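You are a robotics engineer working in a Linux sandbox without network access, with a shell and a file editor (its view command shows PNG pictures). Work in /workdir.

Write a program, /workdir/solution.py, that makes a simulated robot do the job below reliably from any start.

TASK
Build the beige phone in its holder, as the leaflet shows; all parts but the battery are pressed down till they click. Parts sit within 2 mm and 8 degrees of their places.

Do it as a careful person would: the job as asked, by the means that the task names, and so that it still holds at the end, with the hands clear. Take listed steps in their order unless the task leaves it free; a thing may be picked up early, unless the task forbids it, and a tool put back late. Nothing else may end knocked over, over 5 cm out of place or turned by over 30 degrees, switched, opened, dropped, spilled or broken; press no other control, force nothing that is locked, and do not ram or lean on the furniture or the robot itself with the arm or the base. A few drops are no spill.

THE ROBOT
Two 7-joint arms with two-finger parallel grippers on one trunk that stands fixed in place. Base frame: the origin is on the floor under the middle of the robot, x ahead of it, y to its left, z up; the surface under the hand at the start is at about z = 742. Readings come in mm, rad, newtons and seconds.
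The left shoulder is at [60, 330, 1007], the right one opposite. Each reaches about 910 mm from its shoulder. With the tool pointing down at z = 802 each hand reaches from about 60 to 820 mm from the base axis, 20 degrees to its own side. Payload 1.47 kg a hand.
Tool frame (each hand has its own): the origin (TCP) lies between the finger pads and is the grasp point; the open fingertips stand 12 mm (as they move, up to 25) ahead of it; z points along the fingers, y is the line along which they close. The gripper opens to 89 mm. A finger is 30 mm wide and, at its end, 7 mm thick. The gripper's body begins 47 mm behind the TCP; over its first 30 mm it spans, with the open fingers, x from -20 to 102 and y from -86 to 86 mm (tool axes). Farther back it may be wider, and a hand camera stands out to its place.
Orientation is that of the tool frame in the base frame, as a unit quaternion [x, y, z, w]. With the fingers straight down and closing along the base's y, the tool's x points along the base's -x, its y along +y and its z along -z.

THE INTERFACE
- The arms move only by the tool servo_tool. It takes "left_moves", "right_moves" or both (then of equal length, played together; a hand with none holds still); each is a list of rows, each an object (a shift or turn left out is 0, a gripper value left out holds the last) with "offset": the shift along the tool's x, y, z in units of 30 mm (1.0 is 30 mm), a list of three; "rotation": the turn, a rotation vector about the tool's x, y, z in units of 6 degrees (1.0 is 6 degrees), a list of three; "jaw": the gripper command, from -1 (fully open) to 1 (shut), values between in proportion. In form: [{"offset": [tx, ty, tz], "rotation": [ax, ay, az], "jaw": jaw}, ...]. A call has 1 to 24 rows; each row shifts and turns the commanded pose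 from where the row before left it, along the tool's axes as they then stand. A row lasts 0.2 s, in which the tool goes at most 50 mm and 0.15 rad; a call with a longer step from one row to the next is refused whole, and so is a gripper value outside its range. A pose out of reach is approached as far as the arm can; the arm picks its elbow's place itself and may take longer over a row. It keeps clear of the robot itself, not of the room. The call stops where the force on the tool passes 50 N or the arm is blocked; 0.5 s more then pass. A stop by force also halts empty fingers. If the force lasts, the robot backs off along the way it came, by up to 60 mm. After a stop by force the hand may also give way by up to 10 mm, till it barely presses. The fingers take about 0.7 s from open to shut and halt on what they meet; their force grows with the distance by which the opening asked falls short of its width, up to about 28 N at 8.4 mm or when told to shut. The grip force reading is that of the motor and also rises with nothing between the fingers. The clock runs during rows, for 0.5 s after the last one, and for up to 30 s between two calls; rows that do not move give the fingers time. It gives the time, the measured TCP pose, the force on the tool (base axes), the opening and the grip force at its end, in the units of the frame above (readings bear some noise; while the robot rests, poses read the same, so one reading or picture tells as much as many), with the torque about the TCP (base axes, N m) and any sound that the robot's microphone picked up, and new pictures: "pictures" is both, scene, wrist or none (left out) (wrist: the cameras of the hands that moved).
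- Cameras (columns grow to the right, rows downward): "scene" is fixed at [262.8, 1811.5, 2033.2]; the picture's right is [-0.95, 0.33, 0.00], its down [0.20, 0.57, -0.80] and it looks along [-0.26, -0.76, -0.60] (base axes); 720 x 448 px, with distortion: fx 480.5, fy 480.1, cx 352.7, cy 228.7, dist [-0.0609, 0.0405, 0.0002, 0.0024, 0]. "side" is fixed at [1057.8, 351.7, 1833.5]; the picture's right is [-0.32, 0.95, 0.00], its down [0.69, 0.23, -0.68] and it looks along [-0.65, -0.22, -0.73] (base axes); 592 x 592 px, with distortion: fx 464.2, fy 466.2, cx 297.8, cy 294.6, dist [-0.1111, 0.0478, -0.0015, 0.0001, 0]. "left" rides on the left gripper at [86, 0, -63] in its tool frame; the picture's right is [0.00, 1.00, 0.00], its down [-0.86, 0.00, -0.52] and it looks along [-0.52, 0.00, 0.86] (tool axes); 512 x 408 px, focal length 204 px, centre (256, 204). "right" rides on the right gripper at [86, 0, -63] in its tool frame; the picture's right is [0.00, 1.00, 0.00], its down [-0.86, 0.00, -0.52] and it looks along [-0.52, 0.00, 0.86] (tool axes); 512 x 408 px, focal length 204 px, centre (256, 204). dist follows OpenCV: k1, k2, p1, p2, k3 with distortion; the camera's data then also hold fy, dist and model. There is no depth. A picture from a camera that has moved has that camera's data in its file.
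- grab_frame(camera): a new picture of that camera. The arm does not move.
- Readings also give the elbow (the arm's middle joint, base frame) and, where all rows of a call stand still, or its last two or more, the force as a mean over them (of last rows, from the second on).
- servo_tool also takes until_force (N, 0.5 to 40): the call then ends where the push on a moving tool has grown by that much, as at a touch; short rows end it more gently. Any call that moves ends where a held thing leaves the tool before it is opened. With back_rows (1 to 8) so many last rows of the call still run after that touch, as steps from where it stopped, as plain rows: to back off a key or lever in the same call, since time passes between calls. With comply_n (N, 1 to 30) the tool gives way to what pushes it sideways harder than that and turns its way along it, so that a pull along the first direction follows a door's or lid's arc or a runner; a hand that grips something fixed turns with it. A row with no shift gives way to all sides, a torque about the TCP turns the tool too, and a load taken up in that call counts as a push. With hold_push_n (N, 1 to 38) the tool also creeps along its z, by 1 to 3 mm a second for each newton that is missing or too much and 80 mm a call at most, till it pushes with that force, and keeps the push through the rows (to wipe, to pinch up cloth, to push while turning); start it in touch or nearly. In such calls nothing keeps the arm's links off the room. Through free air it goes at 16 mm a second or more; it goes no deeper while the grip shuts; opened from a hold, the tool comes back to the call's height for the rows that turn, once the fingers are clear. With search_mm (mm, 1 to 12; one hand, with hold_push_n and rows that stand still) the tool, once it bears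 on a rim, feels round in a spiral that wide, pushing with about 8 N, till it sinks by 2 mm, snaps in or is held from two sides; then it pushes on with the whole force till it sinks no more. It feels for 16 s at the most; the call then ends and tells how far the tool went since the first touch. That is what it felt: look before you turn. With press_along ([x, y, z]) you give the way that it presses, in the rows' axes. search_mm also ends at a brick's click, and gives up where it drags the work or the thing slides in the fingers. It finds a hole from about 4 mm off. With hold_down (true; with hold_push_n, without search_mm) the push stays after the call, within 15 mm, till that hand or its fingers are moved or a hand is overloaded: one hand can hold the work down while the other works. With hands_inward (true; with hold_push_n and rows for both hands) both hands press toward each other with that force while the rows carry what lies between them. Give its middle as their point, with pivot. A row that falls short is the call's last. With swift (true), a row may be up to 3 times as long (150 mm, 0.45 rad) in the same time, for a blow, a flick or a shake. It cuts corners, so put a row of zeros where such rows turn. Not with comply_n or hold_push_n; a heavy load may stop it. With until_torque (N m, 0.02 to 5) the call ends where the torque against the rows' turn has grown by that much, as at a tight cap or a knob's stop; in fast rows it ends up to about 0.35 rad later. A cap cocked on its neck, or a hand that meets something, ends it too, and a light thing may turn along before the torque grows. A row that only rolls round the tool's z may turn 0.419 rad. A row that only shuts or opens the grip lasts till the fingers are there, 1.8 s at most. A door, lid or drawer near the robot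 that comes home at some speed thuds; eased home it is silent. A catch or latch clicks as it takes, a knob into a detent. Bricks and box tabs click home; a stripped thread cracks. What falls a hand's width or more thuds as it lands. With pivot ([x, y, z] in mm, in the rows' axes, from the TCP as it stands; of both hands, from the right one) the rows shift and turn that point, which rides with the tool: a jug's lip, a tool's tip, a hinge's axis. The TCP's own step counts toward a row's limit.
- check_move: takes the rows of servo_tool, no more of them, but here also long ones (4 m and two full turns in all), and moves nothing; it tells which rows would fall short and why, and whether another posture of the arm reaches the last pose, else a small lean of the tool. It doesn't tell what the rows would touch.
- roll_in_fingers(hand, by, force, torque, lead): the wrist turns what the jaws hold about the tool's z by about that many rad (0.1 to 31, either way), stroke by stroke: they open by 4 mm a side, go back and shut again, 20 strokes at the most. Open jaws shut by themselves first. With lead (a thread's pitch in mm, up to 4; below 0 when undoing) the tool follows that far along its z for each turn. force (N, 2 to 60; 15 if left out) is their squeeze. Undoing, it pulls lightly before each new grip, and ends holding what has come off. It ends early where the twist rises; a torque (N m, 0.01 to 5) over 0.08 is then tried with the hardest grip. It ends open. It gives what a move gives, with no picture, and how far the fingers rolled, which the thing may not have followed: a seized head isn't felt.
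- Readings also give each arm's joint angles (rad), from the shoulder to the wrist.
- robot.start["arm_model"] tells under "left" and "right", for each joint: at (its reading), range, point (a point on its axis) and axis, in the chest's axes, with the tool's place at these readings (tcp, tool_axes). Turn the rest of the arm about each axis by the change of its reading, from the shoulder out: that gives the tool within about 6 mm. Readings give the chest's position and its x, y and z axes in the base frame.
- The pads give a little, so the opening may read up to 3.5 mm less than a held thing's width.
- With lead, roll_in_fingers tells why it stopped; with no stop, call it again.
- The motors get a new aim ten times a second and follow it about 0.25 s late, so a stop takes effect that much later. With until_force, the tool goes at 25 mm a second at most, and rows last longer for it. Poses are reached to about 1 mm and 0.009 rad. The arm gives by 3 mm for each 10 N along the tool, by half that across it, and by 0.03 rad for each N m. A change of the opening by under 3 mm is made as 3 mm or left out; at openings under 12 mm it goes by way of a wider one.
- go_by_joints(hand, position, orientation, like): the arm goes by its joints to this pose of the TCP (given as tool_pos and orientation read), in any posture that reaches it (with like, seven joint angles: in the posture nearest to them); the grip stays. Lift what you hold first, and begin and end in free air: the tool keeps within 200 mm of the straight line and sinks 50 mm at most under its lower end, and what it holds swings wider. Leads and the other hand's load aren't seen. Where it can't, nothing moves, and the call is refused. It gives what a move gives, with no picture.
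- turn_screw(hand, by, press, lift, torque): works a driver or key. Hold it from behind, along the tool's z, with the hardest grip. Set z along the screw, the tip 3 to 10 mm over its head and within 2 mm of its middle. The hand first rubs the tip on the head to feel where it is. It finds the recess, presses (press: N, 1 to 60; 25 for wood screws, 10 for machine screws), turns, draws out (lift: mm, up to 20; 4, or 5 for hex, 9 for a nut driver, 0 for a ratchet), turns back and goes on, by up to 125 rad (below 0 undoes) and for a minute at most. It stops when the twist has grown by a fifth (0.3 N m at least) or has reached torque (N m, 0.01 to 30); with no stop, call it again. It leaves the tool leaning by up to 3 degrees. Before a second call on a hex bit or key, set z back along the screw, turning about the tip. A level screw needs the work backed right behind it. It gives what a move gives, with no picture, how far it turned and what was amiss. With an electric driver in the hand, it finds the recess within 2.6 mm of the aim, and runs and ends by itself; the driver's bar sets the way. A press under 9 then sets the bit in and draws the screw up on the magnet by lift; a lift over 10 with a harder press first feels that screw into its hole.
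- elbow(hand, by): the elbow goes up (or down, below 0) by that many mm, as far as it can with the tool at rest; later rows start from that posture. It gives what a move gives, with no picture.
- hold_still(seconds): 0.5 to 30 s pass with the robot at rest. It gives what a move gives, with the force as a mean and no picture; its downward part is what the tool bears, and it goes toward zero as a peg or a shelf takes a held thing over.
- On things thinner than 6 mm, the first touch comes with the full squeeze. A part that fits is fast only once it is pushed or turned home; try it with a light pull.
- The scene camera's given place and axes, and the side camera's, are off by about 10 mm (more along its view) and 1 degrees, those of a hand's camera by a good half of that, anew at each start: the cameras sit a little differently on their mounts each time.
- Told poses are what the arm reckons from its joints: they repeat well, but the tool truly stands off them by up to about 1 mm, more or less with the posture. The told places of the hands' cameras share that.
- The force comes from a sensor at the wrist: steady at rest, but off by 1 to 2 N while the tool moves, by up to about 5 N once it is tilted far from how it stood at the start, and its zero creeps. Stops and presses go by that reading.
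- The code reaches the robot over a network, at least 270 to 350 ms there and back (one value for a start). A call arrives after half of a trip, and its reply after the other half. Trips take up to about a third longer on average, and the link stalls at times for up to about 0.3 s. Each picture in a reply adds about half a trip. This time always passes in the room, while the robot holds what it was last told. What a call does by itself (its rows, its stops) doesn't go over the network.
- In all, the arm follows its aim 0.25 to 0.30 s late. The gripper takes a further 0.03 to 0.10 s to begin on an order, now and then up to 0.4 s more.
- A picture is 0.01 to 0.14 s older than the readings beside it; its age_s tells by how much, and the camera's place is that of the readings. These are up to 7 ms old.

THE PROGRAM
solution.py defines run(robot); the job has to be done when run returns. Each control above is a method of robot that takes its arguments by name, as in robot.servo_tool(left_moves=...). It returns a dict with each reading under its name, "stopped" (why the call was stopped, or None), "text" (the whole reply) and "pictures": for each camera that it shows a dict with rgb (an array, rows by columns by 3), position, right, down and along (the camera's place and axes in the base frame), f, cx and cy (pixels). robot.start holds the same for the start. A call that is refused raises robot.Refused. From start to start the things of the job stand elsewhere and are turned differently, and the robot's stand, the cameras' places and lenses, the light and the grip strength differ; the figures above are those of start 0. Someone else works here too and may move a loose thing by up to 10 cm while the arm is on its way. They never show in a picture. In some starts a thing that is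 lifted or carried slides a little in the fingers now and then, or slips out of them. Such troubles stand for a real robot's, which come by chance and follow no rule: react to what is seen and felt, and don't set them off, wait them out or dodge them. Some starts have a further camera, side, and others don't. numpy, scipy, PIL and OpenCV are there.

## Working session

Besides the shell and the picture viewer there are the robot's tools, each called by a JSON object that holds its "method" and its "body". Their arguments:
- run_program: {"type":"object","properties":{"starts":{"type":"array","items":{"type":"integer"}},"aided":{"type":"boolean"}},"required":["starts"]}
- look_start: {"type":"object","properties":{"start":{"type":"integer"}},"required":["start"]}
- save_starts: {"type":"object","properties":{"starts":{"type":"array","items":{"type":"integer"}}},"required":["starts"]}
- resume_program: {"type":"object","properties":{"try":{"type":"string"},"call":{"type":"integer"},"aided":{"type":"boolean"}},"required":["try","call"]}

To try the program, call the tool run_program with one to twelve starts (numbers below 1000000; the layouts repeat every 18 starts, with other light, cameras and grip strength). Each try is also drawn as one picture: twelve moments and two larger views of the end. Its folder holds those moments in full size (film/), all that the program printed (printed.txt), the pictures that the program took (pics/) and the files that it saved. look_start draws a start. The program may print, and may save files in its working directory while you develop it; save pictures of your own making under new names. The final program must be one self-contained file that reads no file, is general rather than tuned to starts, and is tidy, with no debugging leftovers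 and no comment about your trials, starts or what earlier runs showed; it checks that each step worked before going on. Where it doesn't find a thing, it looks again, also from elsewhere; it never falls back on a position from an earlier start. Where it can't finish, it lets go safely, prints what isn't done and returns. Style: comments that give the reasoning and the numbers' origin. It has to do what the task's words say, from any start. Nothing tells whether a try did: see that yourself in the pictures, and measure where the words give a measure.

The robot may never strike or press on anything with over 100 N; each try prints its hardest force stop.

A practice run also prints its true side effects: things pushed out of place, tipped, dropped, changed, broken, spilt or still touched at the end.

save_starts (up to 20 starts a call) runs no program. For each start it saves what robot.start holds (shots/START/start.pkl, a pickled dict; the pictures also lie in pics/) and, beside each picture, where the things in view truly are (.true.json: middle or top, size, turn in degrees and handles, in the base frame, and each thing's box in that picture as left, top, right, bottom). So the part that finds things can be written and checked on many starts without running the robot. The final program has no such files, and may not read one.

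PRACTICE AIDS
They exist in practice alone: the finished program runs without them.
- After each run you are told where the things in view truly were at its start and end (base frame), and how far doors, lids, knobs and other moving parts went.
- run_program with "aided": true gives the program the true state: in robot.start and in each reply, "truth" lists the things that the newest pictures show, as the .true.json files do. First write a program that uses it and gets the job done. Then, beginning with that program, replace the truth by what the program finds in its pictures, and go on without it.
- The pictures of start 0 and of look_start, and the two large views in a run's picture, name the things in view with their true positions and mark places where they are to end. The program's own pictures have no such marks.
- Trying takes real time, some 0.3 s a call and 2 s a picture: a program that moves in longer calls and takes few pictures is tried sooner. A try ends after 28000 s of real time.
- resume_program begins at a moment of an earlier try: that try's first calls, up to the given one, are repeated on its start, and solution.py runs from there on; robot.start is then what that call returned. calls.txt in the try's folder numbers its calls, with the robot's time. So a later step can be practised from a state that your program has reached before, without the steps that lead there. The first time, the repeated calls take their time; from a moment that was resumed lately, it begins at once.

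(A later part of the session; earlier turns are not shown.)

{"method": "run_program", "body": {"starts": [147,148,152,153,154,155,157,158]}}

```text
start 147: the program ran to its end; ended at 1394 s after 695 calls; force stops 0; side effects: none; picture: runs/036_start147/film.png
truly, at the start (base frame, mm): new battery middle [766.0, 105.0, 752.0], turned -139.0 degrees; new main board middle [678.0, -73.0, 744.0], turned -100.0 degrees; port board middle [532.0, -43.0, 744.0], turned -147.0 degrees; earpiece middle [581.0, -26.0, 745.0], turned -162.0 degrees; main camera middle [623.0, 22.0, 749.0], turned -117.0 degrees; wide camera middle [411.0, 137.0, 745.0], turned 172.0 degrees; headphone socket middle [463.0, 96.0, 752.0], turned -135.0 degrees; speaker box middle [598.0, 217.0, 745.0], turned -160.0 degrees; flex cable middle [592.0, 291.0, 746.0], turned -114.0 degrees; upper cover middle [699.0, 299.0, 745.0], turned -20.0 degrees; lower cover middle [460.0, 32.0, 743.0], turned 121.0 degrees; back shell middle [862.0, 191.0, 751.0], turned -134.0 degrees; camera window middle [515.0, 169.0, 749.0], turned -131.0 degrees
truly, at the end (base frame, mm): new battery middle [625.0, 97.0, 768.0], turned -135.0 degrees; new main board middle [658.0, 50.0, 768.0], turned -135.0 degrees; flex cable middle [622.0, 94.0, 770.0], turned -135.0 degrees; upper cover middle [663.0, 45.0, 770.0], turned -135.0 degrees; lower cover middle [588.0, 133.0, 770.0], turned -135.0 degrees; back shell middle [633.0, 89.0, 775.0], turned -135.0 degrees; camera window middle [687.0, 66.0, 776.0], turned -135.0 degrees

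start 148: the program ran to its end; ended at 1473 s after 741 calls; force stops 0; side effects: none; picture: runs/036_start148/film.png
truly, at the start (base frame, mm): new battery middle [666.0, -1.0, 752.0], turned -140.0 degrees; new main board middle [378.0, -180.0, 748.0], turned -101.0 degrees; port board middle [532.0, -183.0, 744.0], turned -146.0 degrees; earpiece middle [452.0, -52.0, 745.0], turned -160.0 degrees; main camera middle [592.0, 36.0, 746.0], turned -173.0 degrees; wide camera middle [534.0, 151.0, 745.0], turned 33.0 degrees; headphone socket middle [357.0, -11.0, 752.0], turned -135.0 degrees; vibration motor middle [306.0, -38.0, 744.0], turned -141.0 degrees; speaker box middle [375.0, 28.0, 745.0], turned -109.0 degrees; flex cable middle [527.0, 221.0, 744.0], turned 57.0 degrees; upper cover middle [363.0, 108.0, 744.0], turned 127.0 degrees; lower cover middle [351.0, -115.0, 747.0], turned -152.0 degrees; back shell middle [678.0, 152.0, 751.0], turned -118.0 degrees; camera window middle [438.0, 113.0, 751.0], turned -135.0 degrees; leaflet middle [744.0, -263.0, 873.0], turned -130.0 degrees; charger board middle [689.0, 315.0, 757.0], turned -135.0 degrees
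truly, at the end (base frame, mm): new battery middle [519.0, -9.0, 768.0], turned -135.0 degrees; new main board middle [552.0, -56.0, 768.0], turned -135.0 degrees; port board middle [480.0, 26.0, 768.0], turned -134.0 degrees; flex cable middle [516.0, -12.0, 770.0], turned 46.0 degrees; upper cover middle [557.0, -61.0, 770.0], turned -135.0 degrees; lower cover middle [482.0, 27.0, 770.0], turned -135.0 degrees; back shell middle [527.0, -18.0, 775.0], turned -135.0 degrees; camera window middle [581.0, -40.0, 776.0], turned -136.0 degrees; charger board middle [689.0, 315.0, 757.0], turned -135.0 degrees

start 152: the program ran to its end; ended at 1484 s after 705 calls; force stops 0; side effects: none; picture: runs/036_start152/film.png
truly, at the start (base frame, mm): new battery middle [838.0, -39.0, 752.0], turned -135.0 degrees; new main board middle [591.0, -199.0, 744.0], turned -117.0 degrees; port board middle [553.0, -142.0, 744.0], turned -151.0 degrees; earpiece middle [631.0, -167.0, 745.0], turned -137.0 degrees; main camera middle [467.0, -71.0, 746.0], turned -28.0 degrees; wide camera middle [502.0, -101.0, 745.0], turned -116.0 degrees; headphone socket middle [534.0, -46.0, 752.0], turned -135.0 degrees; speaker box middle [607.0, -64.0, 745.0], turned -132.0 degrees; flex cable middle [766.0, 47.0, 745.0], turned -130.0 degrees; upper cover middle [680.0, 188.0, 745.0], turned -133.0 degrees; lower cover middle [474.0, -8.0, 743.0], turned -84.0 degrees; back shell middle [868.0, 95.0, 751.0], turned -154.0 degrees; camera window middle [569.0, 52.0, 748.0], turned -149.0 degrees
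truly, at the end (base frame, mm): new battery middle [695.0, -45.0, 768.0], turned -135.0 degrees; new main board middle [729.0, -92.0, 768.0], turned -135.0 degrees; port board middle [657.0, -9.0, 768.0], turned -135.0 degrees; flex cable middle [693.0, -48.0, 770.0], turned -136.0 degrees; upper cover middle [734.0, -96.0, 770.0], turned -136.0 degrees; lower cover middle [659.0, -8.0, 770.0], turned -134.0 degrees; back shell middle [704.0, -53.0, 775.0], turned -135.0 degrees; camera window middle [758.0, -76.0, 776.0], turned -135.0 degrees

start 153: the program ran to its end; ended at 1438 s after 725 calls; force stops 0; side effects: none; picture: runs/036_start153/film.png
truly, at the start (base frame, mm): new battery middle [731.0, 61.0, 752.0], turned -136.0 degrees; new main board middle [418.0, -76.0, 744.0], turned -126.0 degrees; port board middle [604.0, -113.0, 744.0], turned -113.0 degrees; earpiece middle [531.0, -21.0, 745.0], turned -126.0 degrees; front camera middle [392.0, 28.0, 745.0], turned -106.0 degrees; main camera middle [502.0, 120.0, 746.0], turned 29.0 degrees; headphone socket middle [428.0, 60.0, 752.0], turned -135.0 degrees; speaker box middle [475.0, 32.0, 748.0], turned -134.0 degrees; flex cable middle [620.0, 142.0, 745.0], turned 38.0 degrees; upper cover middle [642.0, 255.0, 745.0], turned 90.0 degrees; lower cover middle [559.0, 244.0, 747.0], turned 144.0 degrees; back shell middle [781.0, 202.0, 751.0], turned -148.0 degrees; camera window middle [488.0, 204.0, 747.0], turned -133.0 degrees; leaflet middle [817.0, -86.0, 873.0], turned -134.0 degrees
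truly, at the end (base frame, mm): new battery middle [589.0, 62.0, 768.0], turned -135.0 degrees; new main board middle [623.0, 14.0, 768.0], turned -135.0 degrees; port board middle [551.0, 97.0, 768.0], turned -135.0 degrees; flex cable middle [587.0, 58.0, 770.0], turned 44.0 degrees; upper cover middle [628.0, 10.0, 770.0], turned -135.0 degrees; lower cover middle [553.0, 98.0, 770.0], turned -135.0 degrees; back shell middle [598.0, 53.0, 775.0], turned -135.0 degrees; camera window middle [652.0, 30.0, 776.0], turned -135.0 degrees

start 154: the program ran to its end; ended at 1311 s after 672 calls; force stops 0; side effects: none; picture: runs/036_start154/film.png
truly, at the start (base frame, mm): new battery middle [670.0, 115.0, 752.0], turned -90.0 degrees; new main board middle [617.0, -221.0, 744.0], turned -83.0 degrees; port board middle [623.0, -131.0, 744.0], turned -84.0 degrees; earpiece middle [705.0, -73.0, 745.0], turned -62.0 degrees; front camera middle [532.0, -143.0, 745.0], turned 65.0 degrees; main camera middle [407.0, -222.0, 746.0], turned -71.0 degrees; wide camera middle [395.0, -96.0, 745.0], turned 103.0 degrees; headphone socket middle [460.0, -105.0, 752.0], turned -90.0 degrees; speaker box middle [555.0, -67.0, 745.0], turned -75.0 degrees; flex cable middle [574.0, 109.0, 748.0], turned 34.0 degrees; upper cover middle [423.0, -161.0, 745.0], turned -30.0 degrees; lower cover middle [478.0, 136.0, 743.0], turned 171.0 degrees; back shell middle [617.0, 235.0, 751.0], turned 72.0 degrees; camera window middle [435.0, -11.0, 749.0], turned -118.0 degrees; charger board middle [465.0, 360.0, 757.0], turned -90.0 degrees; contact frame middle [555.0, 360.0, 748.0], turned -90.0 degrees
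truly, at the end (base frame, mm): new main board middle [631.0, 0.0, 768.0], turned -90.0 degrees; flex cable middle [574.0, 6.0, 770.0], turned 90.0 degrees; upper cover middle [637.0, 1.0, 770.0], turned -90.0 degrees; lower cover middle [522.0, 10.0, 770.0], turned -89.0 degrees; back shell middle [585.0, 10.0, 775.0], turned -90.0 degrees; camera window middle [640.0, 32.0, 776.0], turned -89.0 degrees; dust stopper middle [460.0, 460.0, 750.0], turned -90.0 degrees; charger board middle [465.0, 360.0, 757.0], turned -90.0 degrees; dust stopper middle [460.0, 520.0, 750.0], turned -90.0 degrees; contact frame middle [555.0, 360.0, 748.0], turned -90.0 degrees; lithium cell middle [560.0, 595.0, 774.0], turned 110.0 degrees; cell carrier middle [600.0, 490.0, 754.0], turned -90.0 degrees; case sleeve middle [655.0, 350.0, 785.0], turned -90.0 degrees; lithium cell middle [560.0, 645.0, 774.0], turned 70.0 degrees; lithium cell middle [620.0, 595.0, 774.0], turned -10.0 degrees; lithium cell middle [560.0, 695.0, 774.0], turned 30.0 degrees

start 155: the program ran to its end; ended at 1314 s after 670 calls; force stops 0; side effects: none; picture: runs/036_start155/film.png
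truly, at the start (base frame, mm): new battery middle [737.0, -4.0, 752.0], turned -141.0 degrees; new main board middle [593.0, -190.0, 744.0], turned -128.0 degrees; port board middle [583.0, -129.0, 744.0], turned -150.0 degrees; earpiece middle [551.0, -99.0, 745.0], turned -149.0 degrees; main camera middle [384.0, -82.0, 746.0], turned -115.0 degrees; wide camera middle [555.0, -228.0, 745.0], turned -44.0 degrees; headphone socket middle [428.0, -11.0, 752.0], turned -135.0 degrees; vibration motor middle [561.0, 127.0, 744.0], turned 81.0 degrees; speaker box middle [460.0, 13.0, 745.0], turned -118.0 degrees; flex cable middle [643.0, 71.0, 748.0], turned -158.0 degrees; upper cover middle [691.0, 243.0, 745.0], turned 30.0 degrees; lower cover middle [619.0, 199.0, 743.0], turned 139.0 degrees; back shell middle [792.0, 73.0, 751.0], turned -128.0 degrees; camera window middle [468.0, 68.0, 751.0], turned -126.0 degrees; charger board middle [760.0, 315.0, 757.0], turned -135.0 degrees; contact frame middle [824.0, 251.0, 748.0], turned -135.0 degrees
truly, at the end (base frame, mm): new battery middle [589.0, -10.0, 768.0], turned -135.0 degrees; new main board middle [623.0, -56.0, 768.0], turned -135.0 degrees; flex cable middle [587.0, -12.0, 770.0], turned -134.0 degrees; upper cover middle [628.0, -61.0, 770.0], turned -138.0 degrees; lower cover middle [553.0, 27.0, 770.0], turned -135.0 degrees; back shell middle [598.0, -18.0, 775.0], turned -135.0 degrees; camera window middle [652.0, -40.0, 776.0], turned -135.0 degrees

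start 157: the program ran to its end; ended at 1281 s after 643 calls; force stops 0; side effects: none; picture: runs/036_start157/film.png
truly, at the start (base frame, mm): new battery middle [661.0, -3.0, 752.0], turned -135.0 degrees; new main board middle [461.0, -269.0, 744.0], turned -124.0 degrees; port board middle [572.0, -158.0, 744.0], turned -151.0 degrees; earpiece middle [443.0, -48.0, 745.0], turned -169.0 degrees; front camera middle [372.0, 19.0, 745.0], turned 67.0 degrees; main camera middle [402.0, -15.0, 746.0], turned -119.0 degrees; wide camera middle [531.0, -124.0, 745.0], turned 2.0 degrees; headphone socket middle [357.0, -11.0, 752.0], turned -135.0 degrees; speaker box middle [383.0, 120.0, 745.0], turned -107.0 degrees; flex cable middle [564.0, 58.0, 745.0], turned -138.0 degrees; upper cover middle [593.0, 257.0, 746.0], turned -68.0 degrees; lower cover middle [648.0, -109.0, 742.0], turned 24.0 degrees; back shell middle [736.0, 108.0, 751.0], turned -123.0 degrees; camera window middle [439.0, 110.0, 751.0], turned -121.0 degrees; leaflet middle [754.0, -228.0, 873.0], turned -136.0 degrees; charger board middle [689.0, 315.0, 757.0], turned -135.0 degrees
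truly, at the end (base frame, mm): new battery middle [518.0, -9.0, 768.0], turned -135.0 degrees; new main board middle [552.0, -56.0, 768.0], turned -135.0 degrees; flex cable middle [516.0, -12.0, 770.0], turned -136.0 degrees; upper cover middle [557.0, -61.0, 770.0], turned -135.0 degrees; lower cover middle [482.0, 27.0, 770.0], turned -136.0 degrees; back shell middle [527.0, -18.0, 775.0], turned -135.0 degrees; camera window middle [581.0, -40.0, 776.0], turned -135.0 degrees; charger board middle [689.0, 315.0, 757.0], turned -135.0 degrees

start 158: the program ran to its end; ended at 1595 s after 762 calls; force stops 0; side effects: none; picture: runs/036_start158/film.png
truly, at the start (base frame, mm): new battery middle [701.0, -44.0, 752.0], turned -131.0 degrees; new main board middle [532.0, -276.0, 744.0], turned -111.0 degrees; port board middle [541.0, -145.0, 744.0], turned -124.0 degrees; earpiece middle [474.0, -102.0, 745.0], turned -136.0 degrees; main camera middle [663.0, -107.0, 748.0], turned 172.0 degrees; wide camera middle [427.0, -255.0, 745.0], turned -129.0 degrees; headphone socket middle [440.0, -89.0, 752.0], turned -147.0 degrees; speaker box middle [400.0, 56.0, 745.0], turned -160.0 degrees; flex cable middle [593.0, 36.0, 747.0], turned 81.0 degrees; upper cover middle [792.0, 72.0, 745.0], turned -165.0 degrees; lower cover middle [671.0, -136.0, 743.0], turned -82.0 degrees; back shell middle [654.0, 161.0, 751.0], turned 137.0 degrees; camera window middle [469.0, 65.0, 748.0], turned -124.0 degrees; leaflet middle [808.0, -220.0, 873.0], turned -139.0 degrees
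truly, at the end (base frame, mm): new battery middle [554.0, -45.0, 768.0], turned -135.0 degrees; flex cable middle [551.0, -48.0, 770.0], turned 46.0 degrees; upper cover middle [593.0, -96.0, 770.0], turned -137.0 degrees; back shell middle [562.0, -53.0, 775.0], turned -135.0 degrees; camera window middle [617.0, -76.0, 776.0], turned -134.0 degrees
```

```bash
cd /workdir; grep -n "#D\|log(" solution.py; wc -c runs/036_*/printed.txt; cat verify.py
```

```text
585:    return np.log(np.asarray(rgb, np.float32) + 10) @ mix.T
590:PAINT_PEAKS = -np.log(PAINT_SPREADS.prod(1)) - 2.6
694:        green = np.log(small[..., 1] + 1) * mat
695:        mean = (green.sum() + np.log(125)) / (mat.sum() + 1)
1183:    profile = np.log(np.maximum(sample(grey, pixels, cv2.INTER_CUBIC), 0) + 10)
0 runs/036_start147/printed.txt
0 runs/036_start148/printed.txt
0 runs/036_start152/printed.txt
0 runs/036_start153/printed.txt
0 runs/036_start154/printed.txt
0 runs/036_start155/printed.txt
0 runs/036_start157/printed.txt
0 runs/036_start158/printed.txt
0 total
"""verify.py RUN start:x,y ... : top-down views of the open phone (battery just laid in) and of the last look."""
import sys, glob, json, numpy as np, cv2
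run = sys.argv[1]
S = 2.6
u, v = np.meshgrid(np.arange(-48, 48, 1 / S), np.arange(90, -90, -1 / S))
def warp(f, cx, cy, z, yaw=-135):
    c = json.load(open(f[:-4] + '.json')); a = np.radians(yaw)
    P = np.stack([cx + u * np.cos(a) - v * np.sin(a), cy + u * np.sin(a) + v * np.cos(a), 0 * u + z], -1) - c['position']
    d = np.maximum(P @ c['along'], 1)
    px = (c['cx'] + c['f'] * (P @ c['right']) / d).astype(np.float32); py = (c['cy'] + c['f'] * (P @ c['down']) / d).astype(np.float32)
    im = cv2.imread(f)
    inside = ((px > 0) & (px < im.shape[1]) & (py > 0) & (py < im.shape[0] * 0.85))
    return cv2.remap(im, px, py, cv2.INTER_CUBIC), inside.mean(), np.linalg.norm(P[len(P) // 2, P.shape[1] // 2])
cols = []
for arg in sys.argv[2:]:
    s, xy = arg.split(':'); cx, cy, yaw = (list(map(float, xy.split(','))) + [-135])[:3]
    files = [f for f in sorted(glob.glob(f'runs/{run}_start{s}/pics/*.png'), key=lambda f: int(f.split('/')[-1].split('_')[0])) if 'left' in f or 'right' in f]
    best = []
    for i, f in enumerate(files):
        w, cover, dist = warp(f, cx, cy, 770, yaw)
        if dist > 200: continue
        mid = w[(np.abs(u) < 25) & (v > -55) & (v < 35)].astype(float)
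        yellow = ((mid[:, 0] < 0.6 * mid[:, 1]) & (mid[:, 2] > 0.9 * mid[:, 1]) & (mid[:, 2] < 1.2 * mid[:, 1]) & (mid[:, 1] > 110)).mean()
        if yellow > 0.025 and len(best) < 6: best.append((cover, w))
    tiles = [w for _, w in sorted(best, key=lambda b: -b[0])[:1]] or [0 * w]
    tiles.append(warp(files[-1], cx, cy, 776, yaw)[0])
    col = np.vstack(tiles); cv2.putText(col, s, (4, 20), 0, 0.7, (0, 255, 255), 2); cols.append(col)
cv2.imwrite('v/a.png', np.hstack(cols))
```

```bash
cd /workdir && python3 verify.py 036 147:633,89 148:527,-18 152:704,-53 153:598,53 154:585,10,-90 155:598,-18 157:527,-18 158:562,-53
```

```text
(no output)
```

View /workdir/v/a.png

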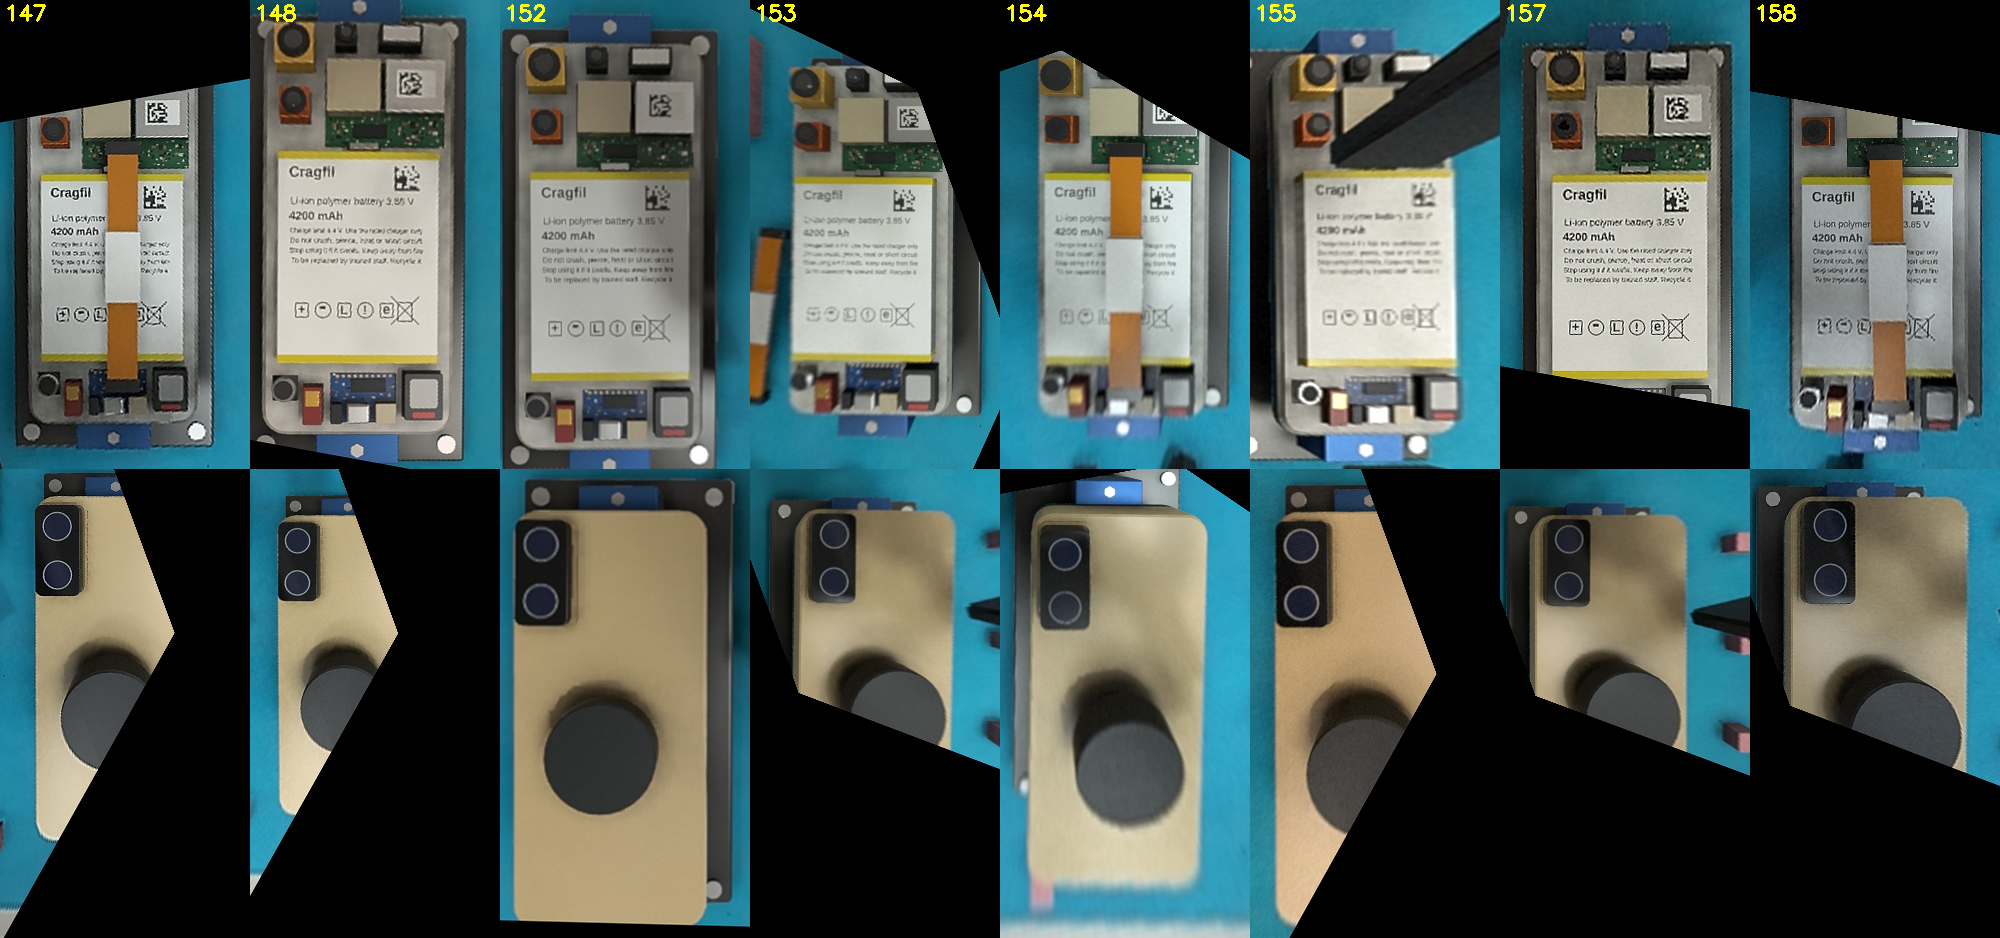

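{"method": "run_program", "body": {"starts": [160,161,162,163,167,168,169,174]}}

```text
start 160: the program ran to its end; ended at 1367 s after 670 calls; force stops 0; side effects: none; picture: runs/037_start160/film.png
truly, at the start (base frame, mm): new battery middle [738.0, -73.0, 752.0], turned -138.0 degrees; new main board middle [446.0, -223.0, 748.0], turned -123.0 degrees; port board middle [606.0, -228.0, 744.0], turned -116.0 degrees; earpiece middle [521.0, -130.0, 745.0], turned -139.0 degrees; front camera middle [451.0, -15.0, 745.0], turned -11.0 degrees; main camera middle [516.0, -326.0, 746.0], turned -96.0 degrees; wide camera middle [612.0, -274.0, 745.0], turned -121.0 degrees; headphone socket middle [428.0, -81.0, 752.0], turned -135.0 degrees; vibration motor middle [431.0, -119.0, 744.0], turned -101.0 degrees; speaker box middle [470.0, -106.0, 745.0], turned -125.0 degrees; flex cable middle [669.0, 49.0, 745.0], turned -137.0 degrees; upper cover middle [577.0, 124.0, 746.0], turned -38.0 degrees; lower cover middle [505.0, -79.0, 747.0], turned -59.0 degrees; back shell middle [798.0, 45.0, 751.0], turned -145.0 degrees; camera window middle [507.0, 31.0, 749.0], turned -118.0 degrees; leaflet middle [798.0, -317.0, 873.0], turned -137.0 degrees
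truly, at the end (base frame, mm): new battery middle [590.0, -80.0, 768.0], turned -135.0 degrees; new main board middle [623.0, -127.0, 768.0], turned -135.0 degrees; upper cover middle [628.0, -132.0, 770.0], turned -135.0 degrees; lower cover middle [553.0, -44.0, 770.0], turned -136.0 degrees; back shell middle [598.0, -88.0, 775.0], turned -135.0 degrees; camera window middle [652.0, -111.0, 776.0], turned -135.0 degrees

start 161: the program ran to its end; ended at 1353 s after 674 calls; force stops 0; side effects: none; picture: runs/037_start161/film.png
truly, at the start (base frame, mm): new battery middle [737.0, 70.0, 752.0], turned -131.0 degrees; new main board middle [405.0, -87.0, 744.0], turned -138.0 degrees; port board middle [463.0, -69.0, 744.0], turned -141.0 degrees; earpiece middle [600.0, -69.0, 745.0], turned -142.0 degrees; main camera middle [537.0, -7.0, 746.0], turned -76.0 degrees; wide camera middle [429.0, -18.0, 745.0], turned 74.0 degrees; headphone socket middle [428.0, 60.0, 752.0], turned -135.0 degrees; vibration motor middle [523.0, -54.0, 744.0], turned -90.0 degrees; speaker box middle [460.0, 9.0, 748.0], turned -149.0 degrees; flex cable middle [447.0, 99.0, 745.0], turned -138.0 degrees; upper cover middle [635.0, 242.0, 745.0], turned -132.0 degrees; lower cover middle [680.0, 291.0, 743.0], turned -18.0 degrees; back shell middle [772.0, 186.0, 751.0], turned -139.0 degrees; camera window middle [501.0, 178.0, 749.0], turned -135.0 degrees; charger board middle [760.0, 386.0, 757.0], turned -135.0 degrees; leaflet middle [782.0, -118.0, 873.0], turned -136.0 degrees
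truly, at the end (base frame, mm): new battery middle [590.0, 61.0, 768.0], turned -135.0 degrees; new main board middle [623.0, 14.0, 768.0], turned -135.0 degrees; port board middle [551.0, 97.0, 768.0], turned -136.0 degrees; earpiece middle [636.0, -6.0, 768.0], turned -135.0 degrees; main camera middle [660.0, 24.0, 769.0], turned -134.0 degrees; speaker box middle [537.0, 80.0, 768.0], turned -134.0 degrees; flex cable middle [587.0, 58.0, 770.0], turned -135.0 degrees; upper cover middle [628.0, 10.0, 770.0], turned -135.0 degrees; lower cover middle [553.0, 98.0, 770.0], turned -135.0 degrees; back shell middle [597.0, 53.0, 775.0], turned -135.0 degrees; camera window middle [652.0, 31.0, 776.0], turned -135.0 degrees

start 162: the program ran to its end; ended at 1323 s after 652 calls; force stops 0; side effects: none; picture: runs/037_start162/film.png
truly, at the start (base frame, mm): new battery middle [667.0, -7.0, 752.0], turned -135.0 degrees; new main board middle [420.0, -141.0, 744.0], turned -147.0 degrees; port board middle [379.0, -113.0, 744.0], turned -146.0 degrees; earpiece middle [425.0, 46.0, 745.0], turned -134.0 degrees; front camera middle [428.0, 4.0, 745.0], turned 138.0 degrees; main camera middle [497.0, -86.0, 746.0], turned 157.0 degrees; wide camera middle [374.0, 46.0, 745.0], turned 168.0 degrees; headphone socket middle [357.0, -11.0, 752.0], turned -135.0 degrees; vibration motor middle [491.0, -253.0, 744.0], turned 154.0 degrees; speaker box middle [390.0, 128.0, 745.0], turned -124.0 degrees; flex cable middle [530.0, 88.0, 745.0], turned -138.0 degrees; upper cover middle [545.0, 276.0, 745.0], turned -28.0 degrees; lower cover middle [298.0, -83.0, 747.0], turned -74.0 degrees; back shell middle [674.0, 104.0, 751.0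], turned 45.0 degrees; camera window middle [432.0, 107.0, 749.0], turned -135.0 degrees; leaflet middle [760.0, -214.0, 873.0], turned -122.0 degrees
truly, at the end (base frame, mm): new battery middle [518.0, -10.0, 768.0], turned -135.0 degrees; flex cable middle [516.0, -12.0, 770.0], turned -135.0 degrees; upper cover middle [557.0, -61.0, 770.0], turned -135.0 degrees; lower cover middle [482.0, 27.0, 770.0], turned -135.0 degrees; back shell middle [527.0, -18.0, 775.0], turned -135.0 degrees; camera window middle [581.0, -40.0, 776.0], turned -135.0 degrees; charger board middle [689.0, 315.0, 757.0], turned -135.0 degrees

start 163: the program ran to its end; ended at 1354 s after 655 calls; force stops 0; side effects: none; picture: runs/037_start163/film.png
truly, at the start (base frame, mm): new battery middle [804.0, 142.0, 752.0], turned -146.0 degrees; new main board middle [528.0, -36.0, 749.0], turned -104.0 degrees; port board middle [710.0, -48.0, 744.0], turned -150.0 degrees; earpiece middle [619.0, 67.0, 745.0], turned -134.0 degrees; main camera middle [417.0, 58.0, 746.0], turned -2.0 degrees; wide camera middle [467.0, 148.0, 745.0], turned 106.0 degrees; headphone socket middle [498.0, 131.0, 752.0], turned -135.0 degrees; speaker box middle [524.0, 80.0, 745.0], turned -128.0 degrees; flex cable middle [897.0, 262.0, 745.0], turned 36.0 degrees; upper cover middle [713.0, 426.0, 745.0], turned 112.0 degrees; lower cover middle [548.0, 165.0, 743.0], turned -142.0 degrees; back shell middle [774.0, 320.0, 751.0], turned -31.0 degrees; camera window middle [574.0, 263.0, 751.0], turned -138.0 degrees
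truly, at the end (base frame, mm): new battery middle [660.0, 132.0, 768.0], turned -135.0 degrees; new main board middle [694.0, 85.0, 768.0], turned -135.0 degrees; flex cable middle [657.0, 129.0, 770.0], turned 45.0 degrees; upper cover middle [699.0, 80.0, 770.0], turned -135.0 degrees; lower cover middle [624.0, 168.0, 770.0], turned -136.0 degrees; back shell middle [668.0, 124.0, 775.0], turned -135.0 degrees; camera window middle [723.0, 101.0, 776.0], turned -135.0 degrees

start 167: the program ran to its end; ended at 1515 s after 728 calls; force stops 0; side effects: none; picture: runs/037_start167/film.png
truly, at the start (base frame, mm): new battery middle [803.0, 62.0, 752.0], turned -135.0 degrees; new main board middle [518.0, -119.0, 744.0], turned -110.0 degrees; port board middle [640.0, -81.0, 751.0], turned -135.0 degrees; earpiece middle [560.0, 8.0, 746.0], turned -150.0 degrees; main camera middle [719.0, -83.0, 746.0], turned -48.0 degrees; headphone socket middle [498.0, 60.0, 752.0], turned -135.0 degrees; vibration motor middle [373.0, 9.0, 744.0], turned -123.0 degrees; speaker box middle [528.0, 181.0, 745.0], turned -130.0 degrees; flex cable middle [700.0, 146.0, 747.0], turned 53.0 degrees; upper cover middle [721.0, 357.0, 745.0], turned -27.0 degrees; lower cover middle [705.0, 264.0, 743.0], turned 9.0 degrees; back shell middle [829.0, 182.0, 751.0], turned -143.0 degrees; camera window middle [643.0, 234.0, 751.0], turned -142.0 degrees
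truly, at the end (base frame, mm): new battery middle [660.0, 61.0, 768.0], turned -135.0 degrees; new main board middle [694.0, 14.0, 768.0], turned -135.0 degrees; flex cable middle [657.0, 58.0, 770.0], turned 46.0 degrees; upper cover middle [699.0, 10.0, 770.0], turned -135.0 degrees; lower cover middle [624.0, 98.0, 770.0], turned -134.0 degrees; back shell middle [668.0, 53.0, 775.0], turned -135.0 degrees; camera window middle [723.0, 31.0, 776.0], turned -135.0 degrees

start 168: the program ran to its end; ended at 1512 s after 737 calls; force stops 0; side effects: none; picture: runs/037_start168/film.png
truly, at the start (base frame, mm): new battery middle [695.0, 37.0, 752.0], turned -135.0 degrees; new main board middle [514.0, -197.0, 744.0], turned -140.0 degrees; port board middle [449.0, -89.0, 744.0], turned -163.0 degrees; earpiece middle [412.0, -45.0, 745.0], turned -151.0 degrees; main camera middle [695.0, -94.0, 744.0], turned -135.0 degrees; wide camera middle [400.0, 66.0, 745.0], turned -25.0 degrees; headphone socket middle [392.0, 25.0, 752.0], turned -135.0 degrees; speaker box middle [450.0, 102.0, 749.0], turned -127.0 degrees; flex cable middle [628.0, 133.0, 745.0], turned -139.0 degrees; upper cover middle [638.0, 304.0, 745.0], turned 168.0 degrees; lower cover middle [527.0, 195.0, 747.0], turned -135.0 degrees; back shell middle [730.0, 136.0, 751.0], turned 53.0 degrees; camera window middle [471.0, 146.0, 751.0], turned -140.0 degrees; leaflet middle [754.0, -206.0, 873.0], turned -140.0 degrees
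truly, at the end (base frame, mm): new battery middle [554.0, 26.0, 768.0], turned -135.0 degrees; new main board middle [588.0, -21.0, 768.0], turned -134.0 degrees; port board middle [516.0, 61.0, 768.0], turned -135.0 degrees; main camera middle [624.0, -11.0, 769.0], turned 135.0 degrees; speaker box middle [502.0, 45.0, 768.0], turned -135.0 degrees; flex cable middle [551.0, 23.0, 770.0], turned -135.0 degrees; upper cover middle [592.0, -26.0, 770.0], turned -134.0 degrees; lower cover middle [518.0, 62.0, 770.0], turned -136.0 degrees; back shell middle [562.0, 18.0, 775.0], turned -135.0 degrees; camera window middle [617.0, -5.0, 776.0], turned -136.0 degrees

start 169: the program ran to its end; ended at 1471 s after 710 calls; force stops 0; side effects: none; picture: runs/037_start169/film.png
truly, at the start (base frame, mm): new battery middle [767.0, 96.0, 752.0], turned -130.0 degrees; new main board middle [673.0, -87.0, 744.0], turned -113.0 degrees; port board middle [728.0, -39.0, 743.0], turned -115.0 degrees; earpiece middle [506.0, -5.0, 745.0], turned -132.0 degrees; main camera middle [519.0, 255.0, 746.0], turned -28.0 degrees; headphone socket middle [463.0, 95.0, 752.0], turned -135.0 degrees; speaker box middle [534.0, 181.0, 745.0], turned -137.0 degrees; flex cable middle [476.0, -95.0, 745.0], turned 49.0 degrees; upper cover middle [615.0, 356.0, 745.0], turned -48.0 degrees; lower cover middle [599.0, 256.0, 747.0], turned 55.0 degrees; back shell middle [870.0, 175.0, 751.0], turned 40.0 degrees; camera window middle [492.0, 166.0, 747.0], turned -148.0 degrees
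truly, at the end (base frame, mm): new battery middle [625.0, 96.0, 768.0], turned -135.0 degrees; new main board middle [658.0, 49.0, 768.0], turned -135.0 degrees; upper cover middle [663.0, 45.0, 770.0], turned -135.0 degrees; lower cover middle [588.0, 133.0, 770.0], turned -135.0 degrees; back shell middle [633.0, 88.0, 775.0], turned -135.0 degrees; camera window middle [687.0, 66.0, 776.0], turned -135.0 degrees

start 174: the program ran to its end; ended at 1348 s after 666 calls; force stops 0; side effects: none; picture: runs/037_start174/film.png
truly, at the start (base frame, mm): new battery middle [666.0, 119.0, 752.0], turned -96.0 degrees; new main board middle [599.0, -204.0, 749.0], turned -97.0 degrees; port board middle [636.0, -70.0, 744.0], turned -80.0 degrees; earpiece middle [586.0, -135.0, 745.0], turned -83.0 degrees; main camera middle [417.0, 107.0, 749.0], turned 75.0 degrees; wide camera middle [489.0, -71.0, 745.0], turned -68.0 degrees; headphone socket middle [460.0, -105.0, 752.0], turned -90.0 degrees; speaker box middle [418.0, -3.0, 745.0], turned -102.0 degrees; flex cable middle [522.0, 119.0, 747.0], turned -118.0 degrees; upper cover middle [401.0, 269.0, 745.0], turned -121.0 degrees; lower cover middle [419.0, 140.0, 747.0], turned -68.0 degrees; back shell middle [601.0, 215.0, 751.0], turned -90.0 degrees; camera window middle [429.0, 41.0, 751.0], turned -102.0 degrees; charger board middle [465.0, 360.0, 757.0], turned -90.0 degrees; contact frame middle [555.0, 360.0, 748.0], turned -90.0 degrees
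truly, at the end (base frame, mm): new battery middle [574.0, 10.0, 768.0], turned -90.0 degrees; new main board middle [631.0, 0.0, 768.0], turned -90.0 degrees; port board middle [522.0, 8.0, 768.0], turned -90.0 degrees; speaker box middle [523.0, -14.0, 768.0], turned -90.0 degrees; flex cable middle [574.0, 6.0, 770.0], turned -92.0 degrees; upper cover middle [637.0, 1.0, 770.0], turned -92.0 degrees; lower cover middle [522.0, 10.0, 770.0], turned -90.0 degrees; back shell middle [585.0, 10.0, 775.0], turned -90.0 degrees; camera window middle [639.0, 32.0, 776.0], turned -89.0 degrees; dust stopper middle [460.0, 460.0, 750.0], turned -90.0 degrees; charger board middle [465.0, 360.0, 757.0], turned -90.0 degrees; dust stopper middle [460.0, 520.0, 750.0], turned -90.0 degrees; contact frame middle [555.0, 360.0, 748.0], turned -90.0 degrees; lithium cell middle [560.0, 595.0, 774.0], turned 110.0 degrees; cell carrier middle [600.0, 490.0, 754.0], turned -90.0 degrees; case sleeve middle [655.0, 350.0, 785.0], turned -90.0 degrees
```

```bash
cd /workdir; wc -c runs/037_*/printed.txt; python3 verify.py 037 160:598,-88 161:597,53 162:527,-18 163:668,124 167:668,53 168:562,18 169:633,88 174:585,10,-90; cmp solution.py final_036.py && echo same; head -5 runs/037_start168/calls.txt; grep -ci "snap\|pop\|left the tool\|thud" runs/03[67]_*/calls.txt
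```

```text
0 runs/037_start160/printed.txt
0 runs/037_start161/printed.txt
0 runs/037_start162/printed.txt
0 runs/037_start163/printed.txt
0 runs/037_start167/printed.txt
0 runs/037_start168/printed.txt
0 runs/037_start169/printed.txt
0 runs/037_start174/printed.txt
0 total
same
1 10.6 s servo_tool
2 12.1 s servo_tool
3 16.0 s go_by_joints
4 20.6 s servo_tool
5 21.7 s servo_tool
runs/036_start147/calls.txt:0
runs/036_start148/calls.txt:0
runs/036_start152/calls.txt:0
runs/036_start153/calls.txt:0
runs/036_start154/calls.txt:0
runs/036_start155/calls.txt:0
runs/036_start157/calls.txt:0
runs/036_start158/calls.txt:0
runs/037_start160/calls.txt:0
runs/037_start161/calls.txt:0
runs/037_start162/calls.txt:0
runs/037_start163/calls.txt:0
runs/037_start167/calls.txt:0
runs/037_start168/calls.txt:0
runs/037_start169/calls.txt:0
runs/037_start174/calls.txt:0
```

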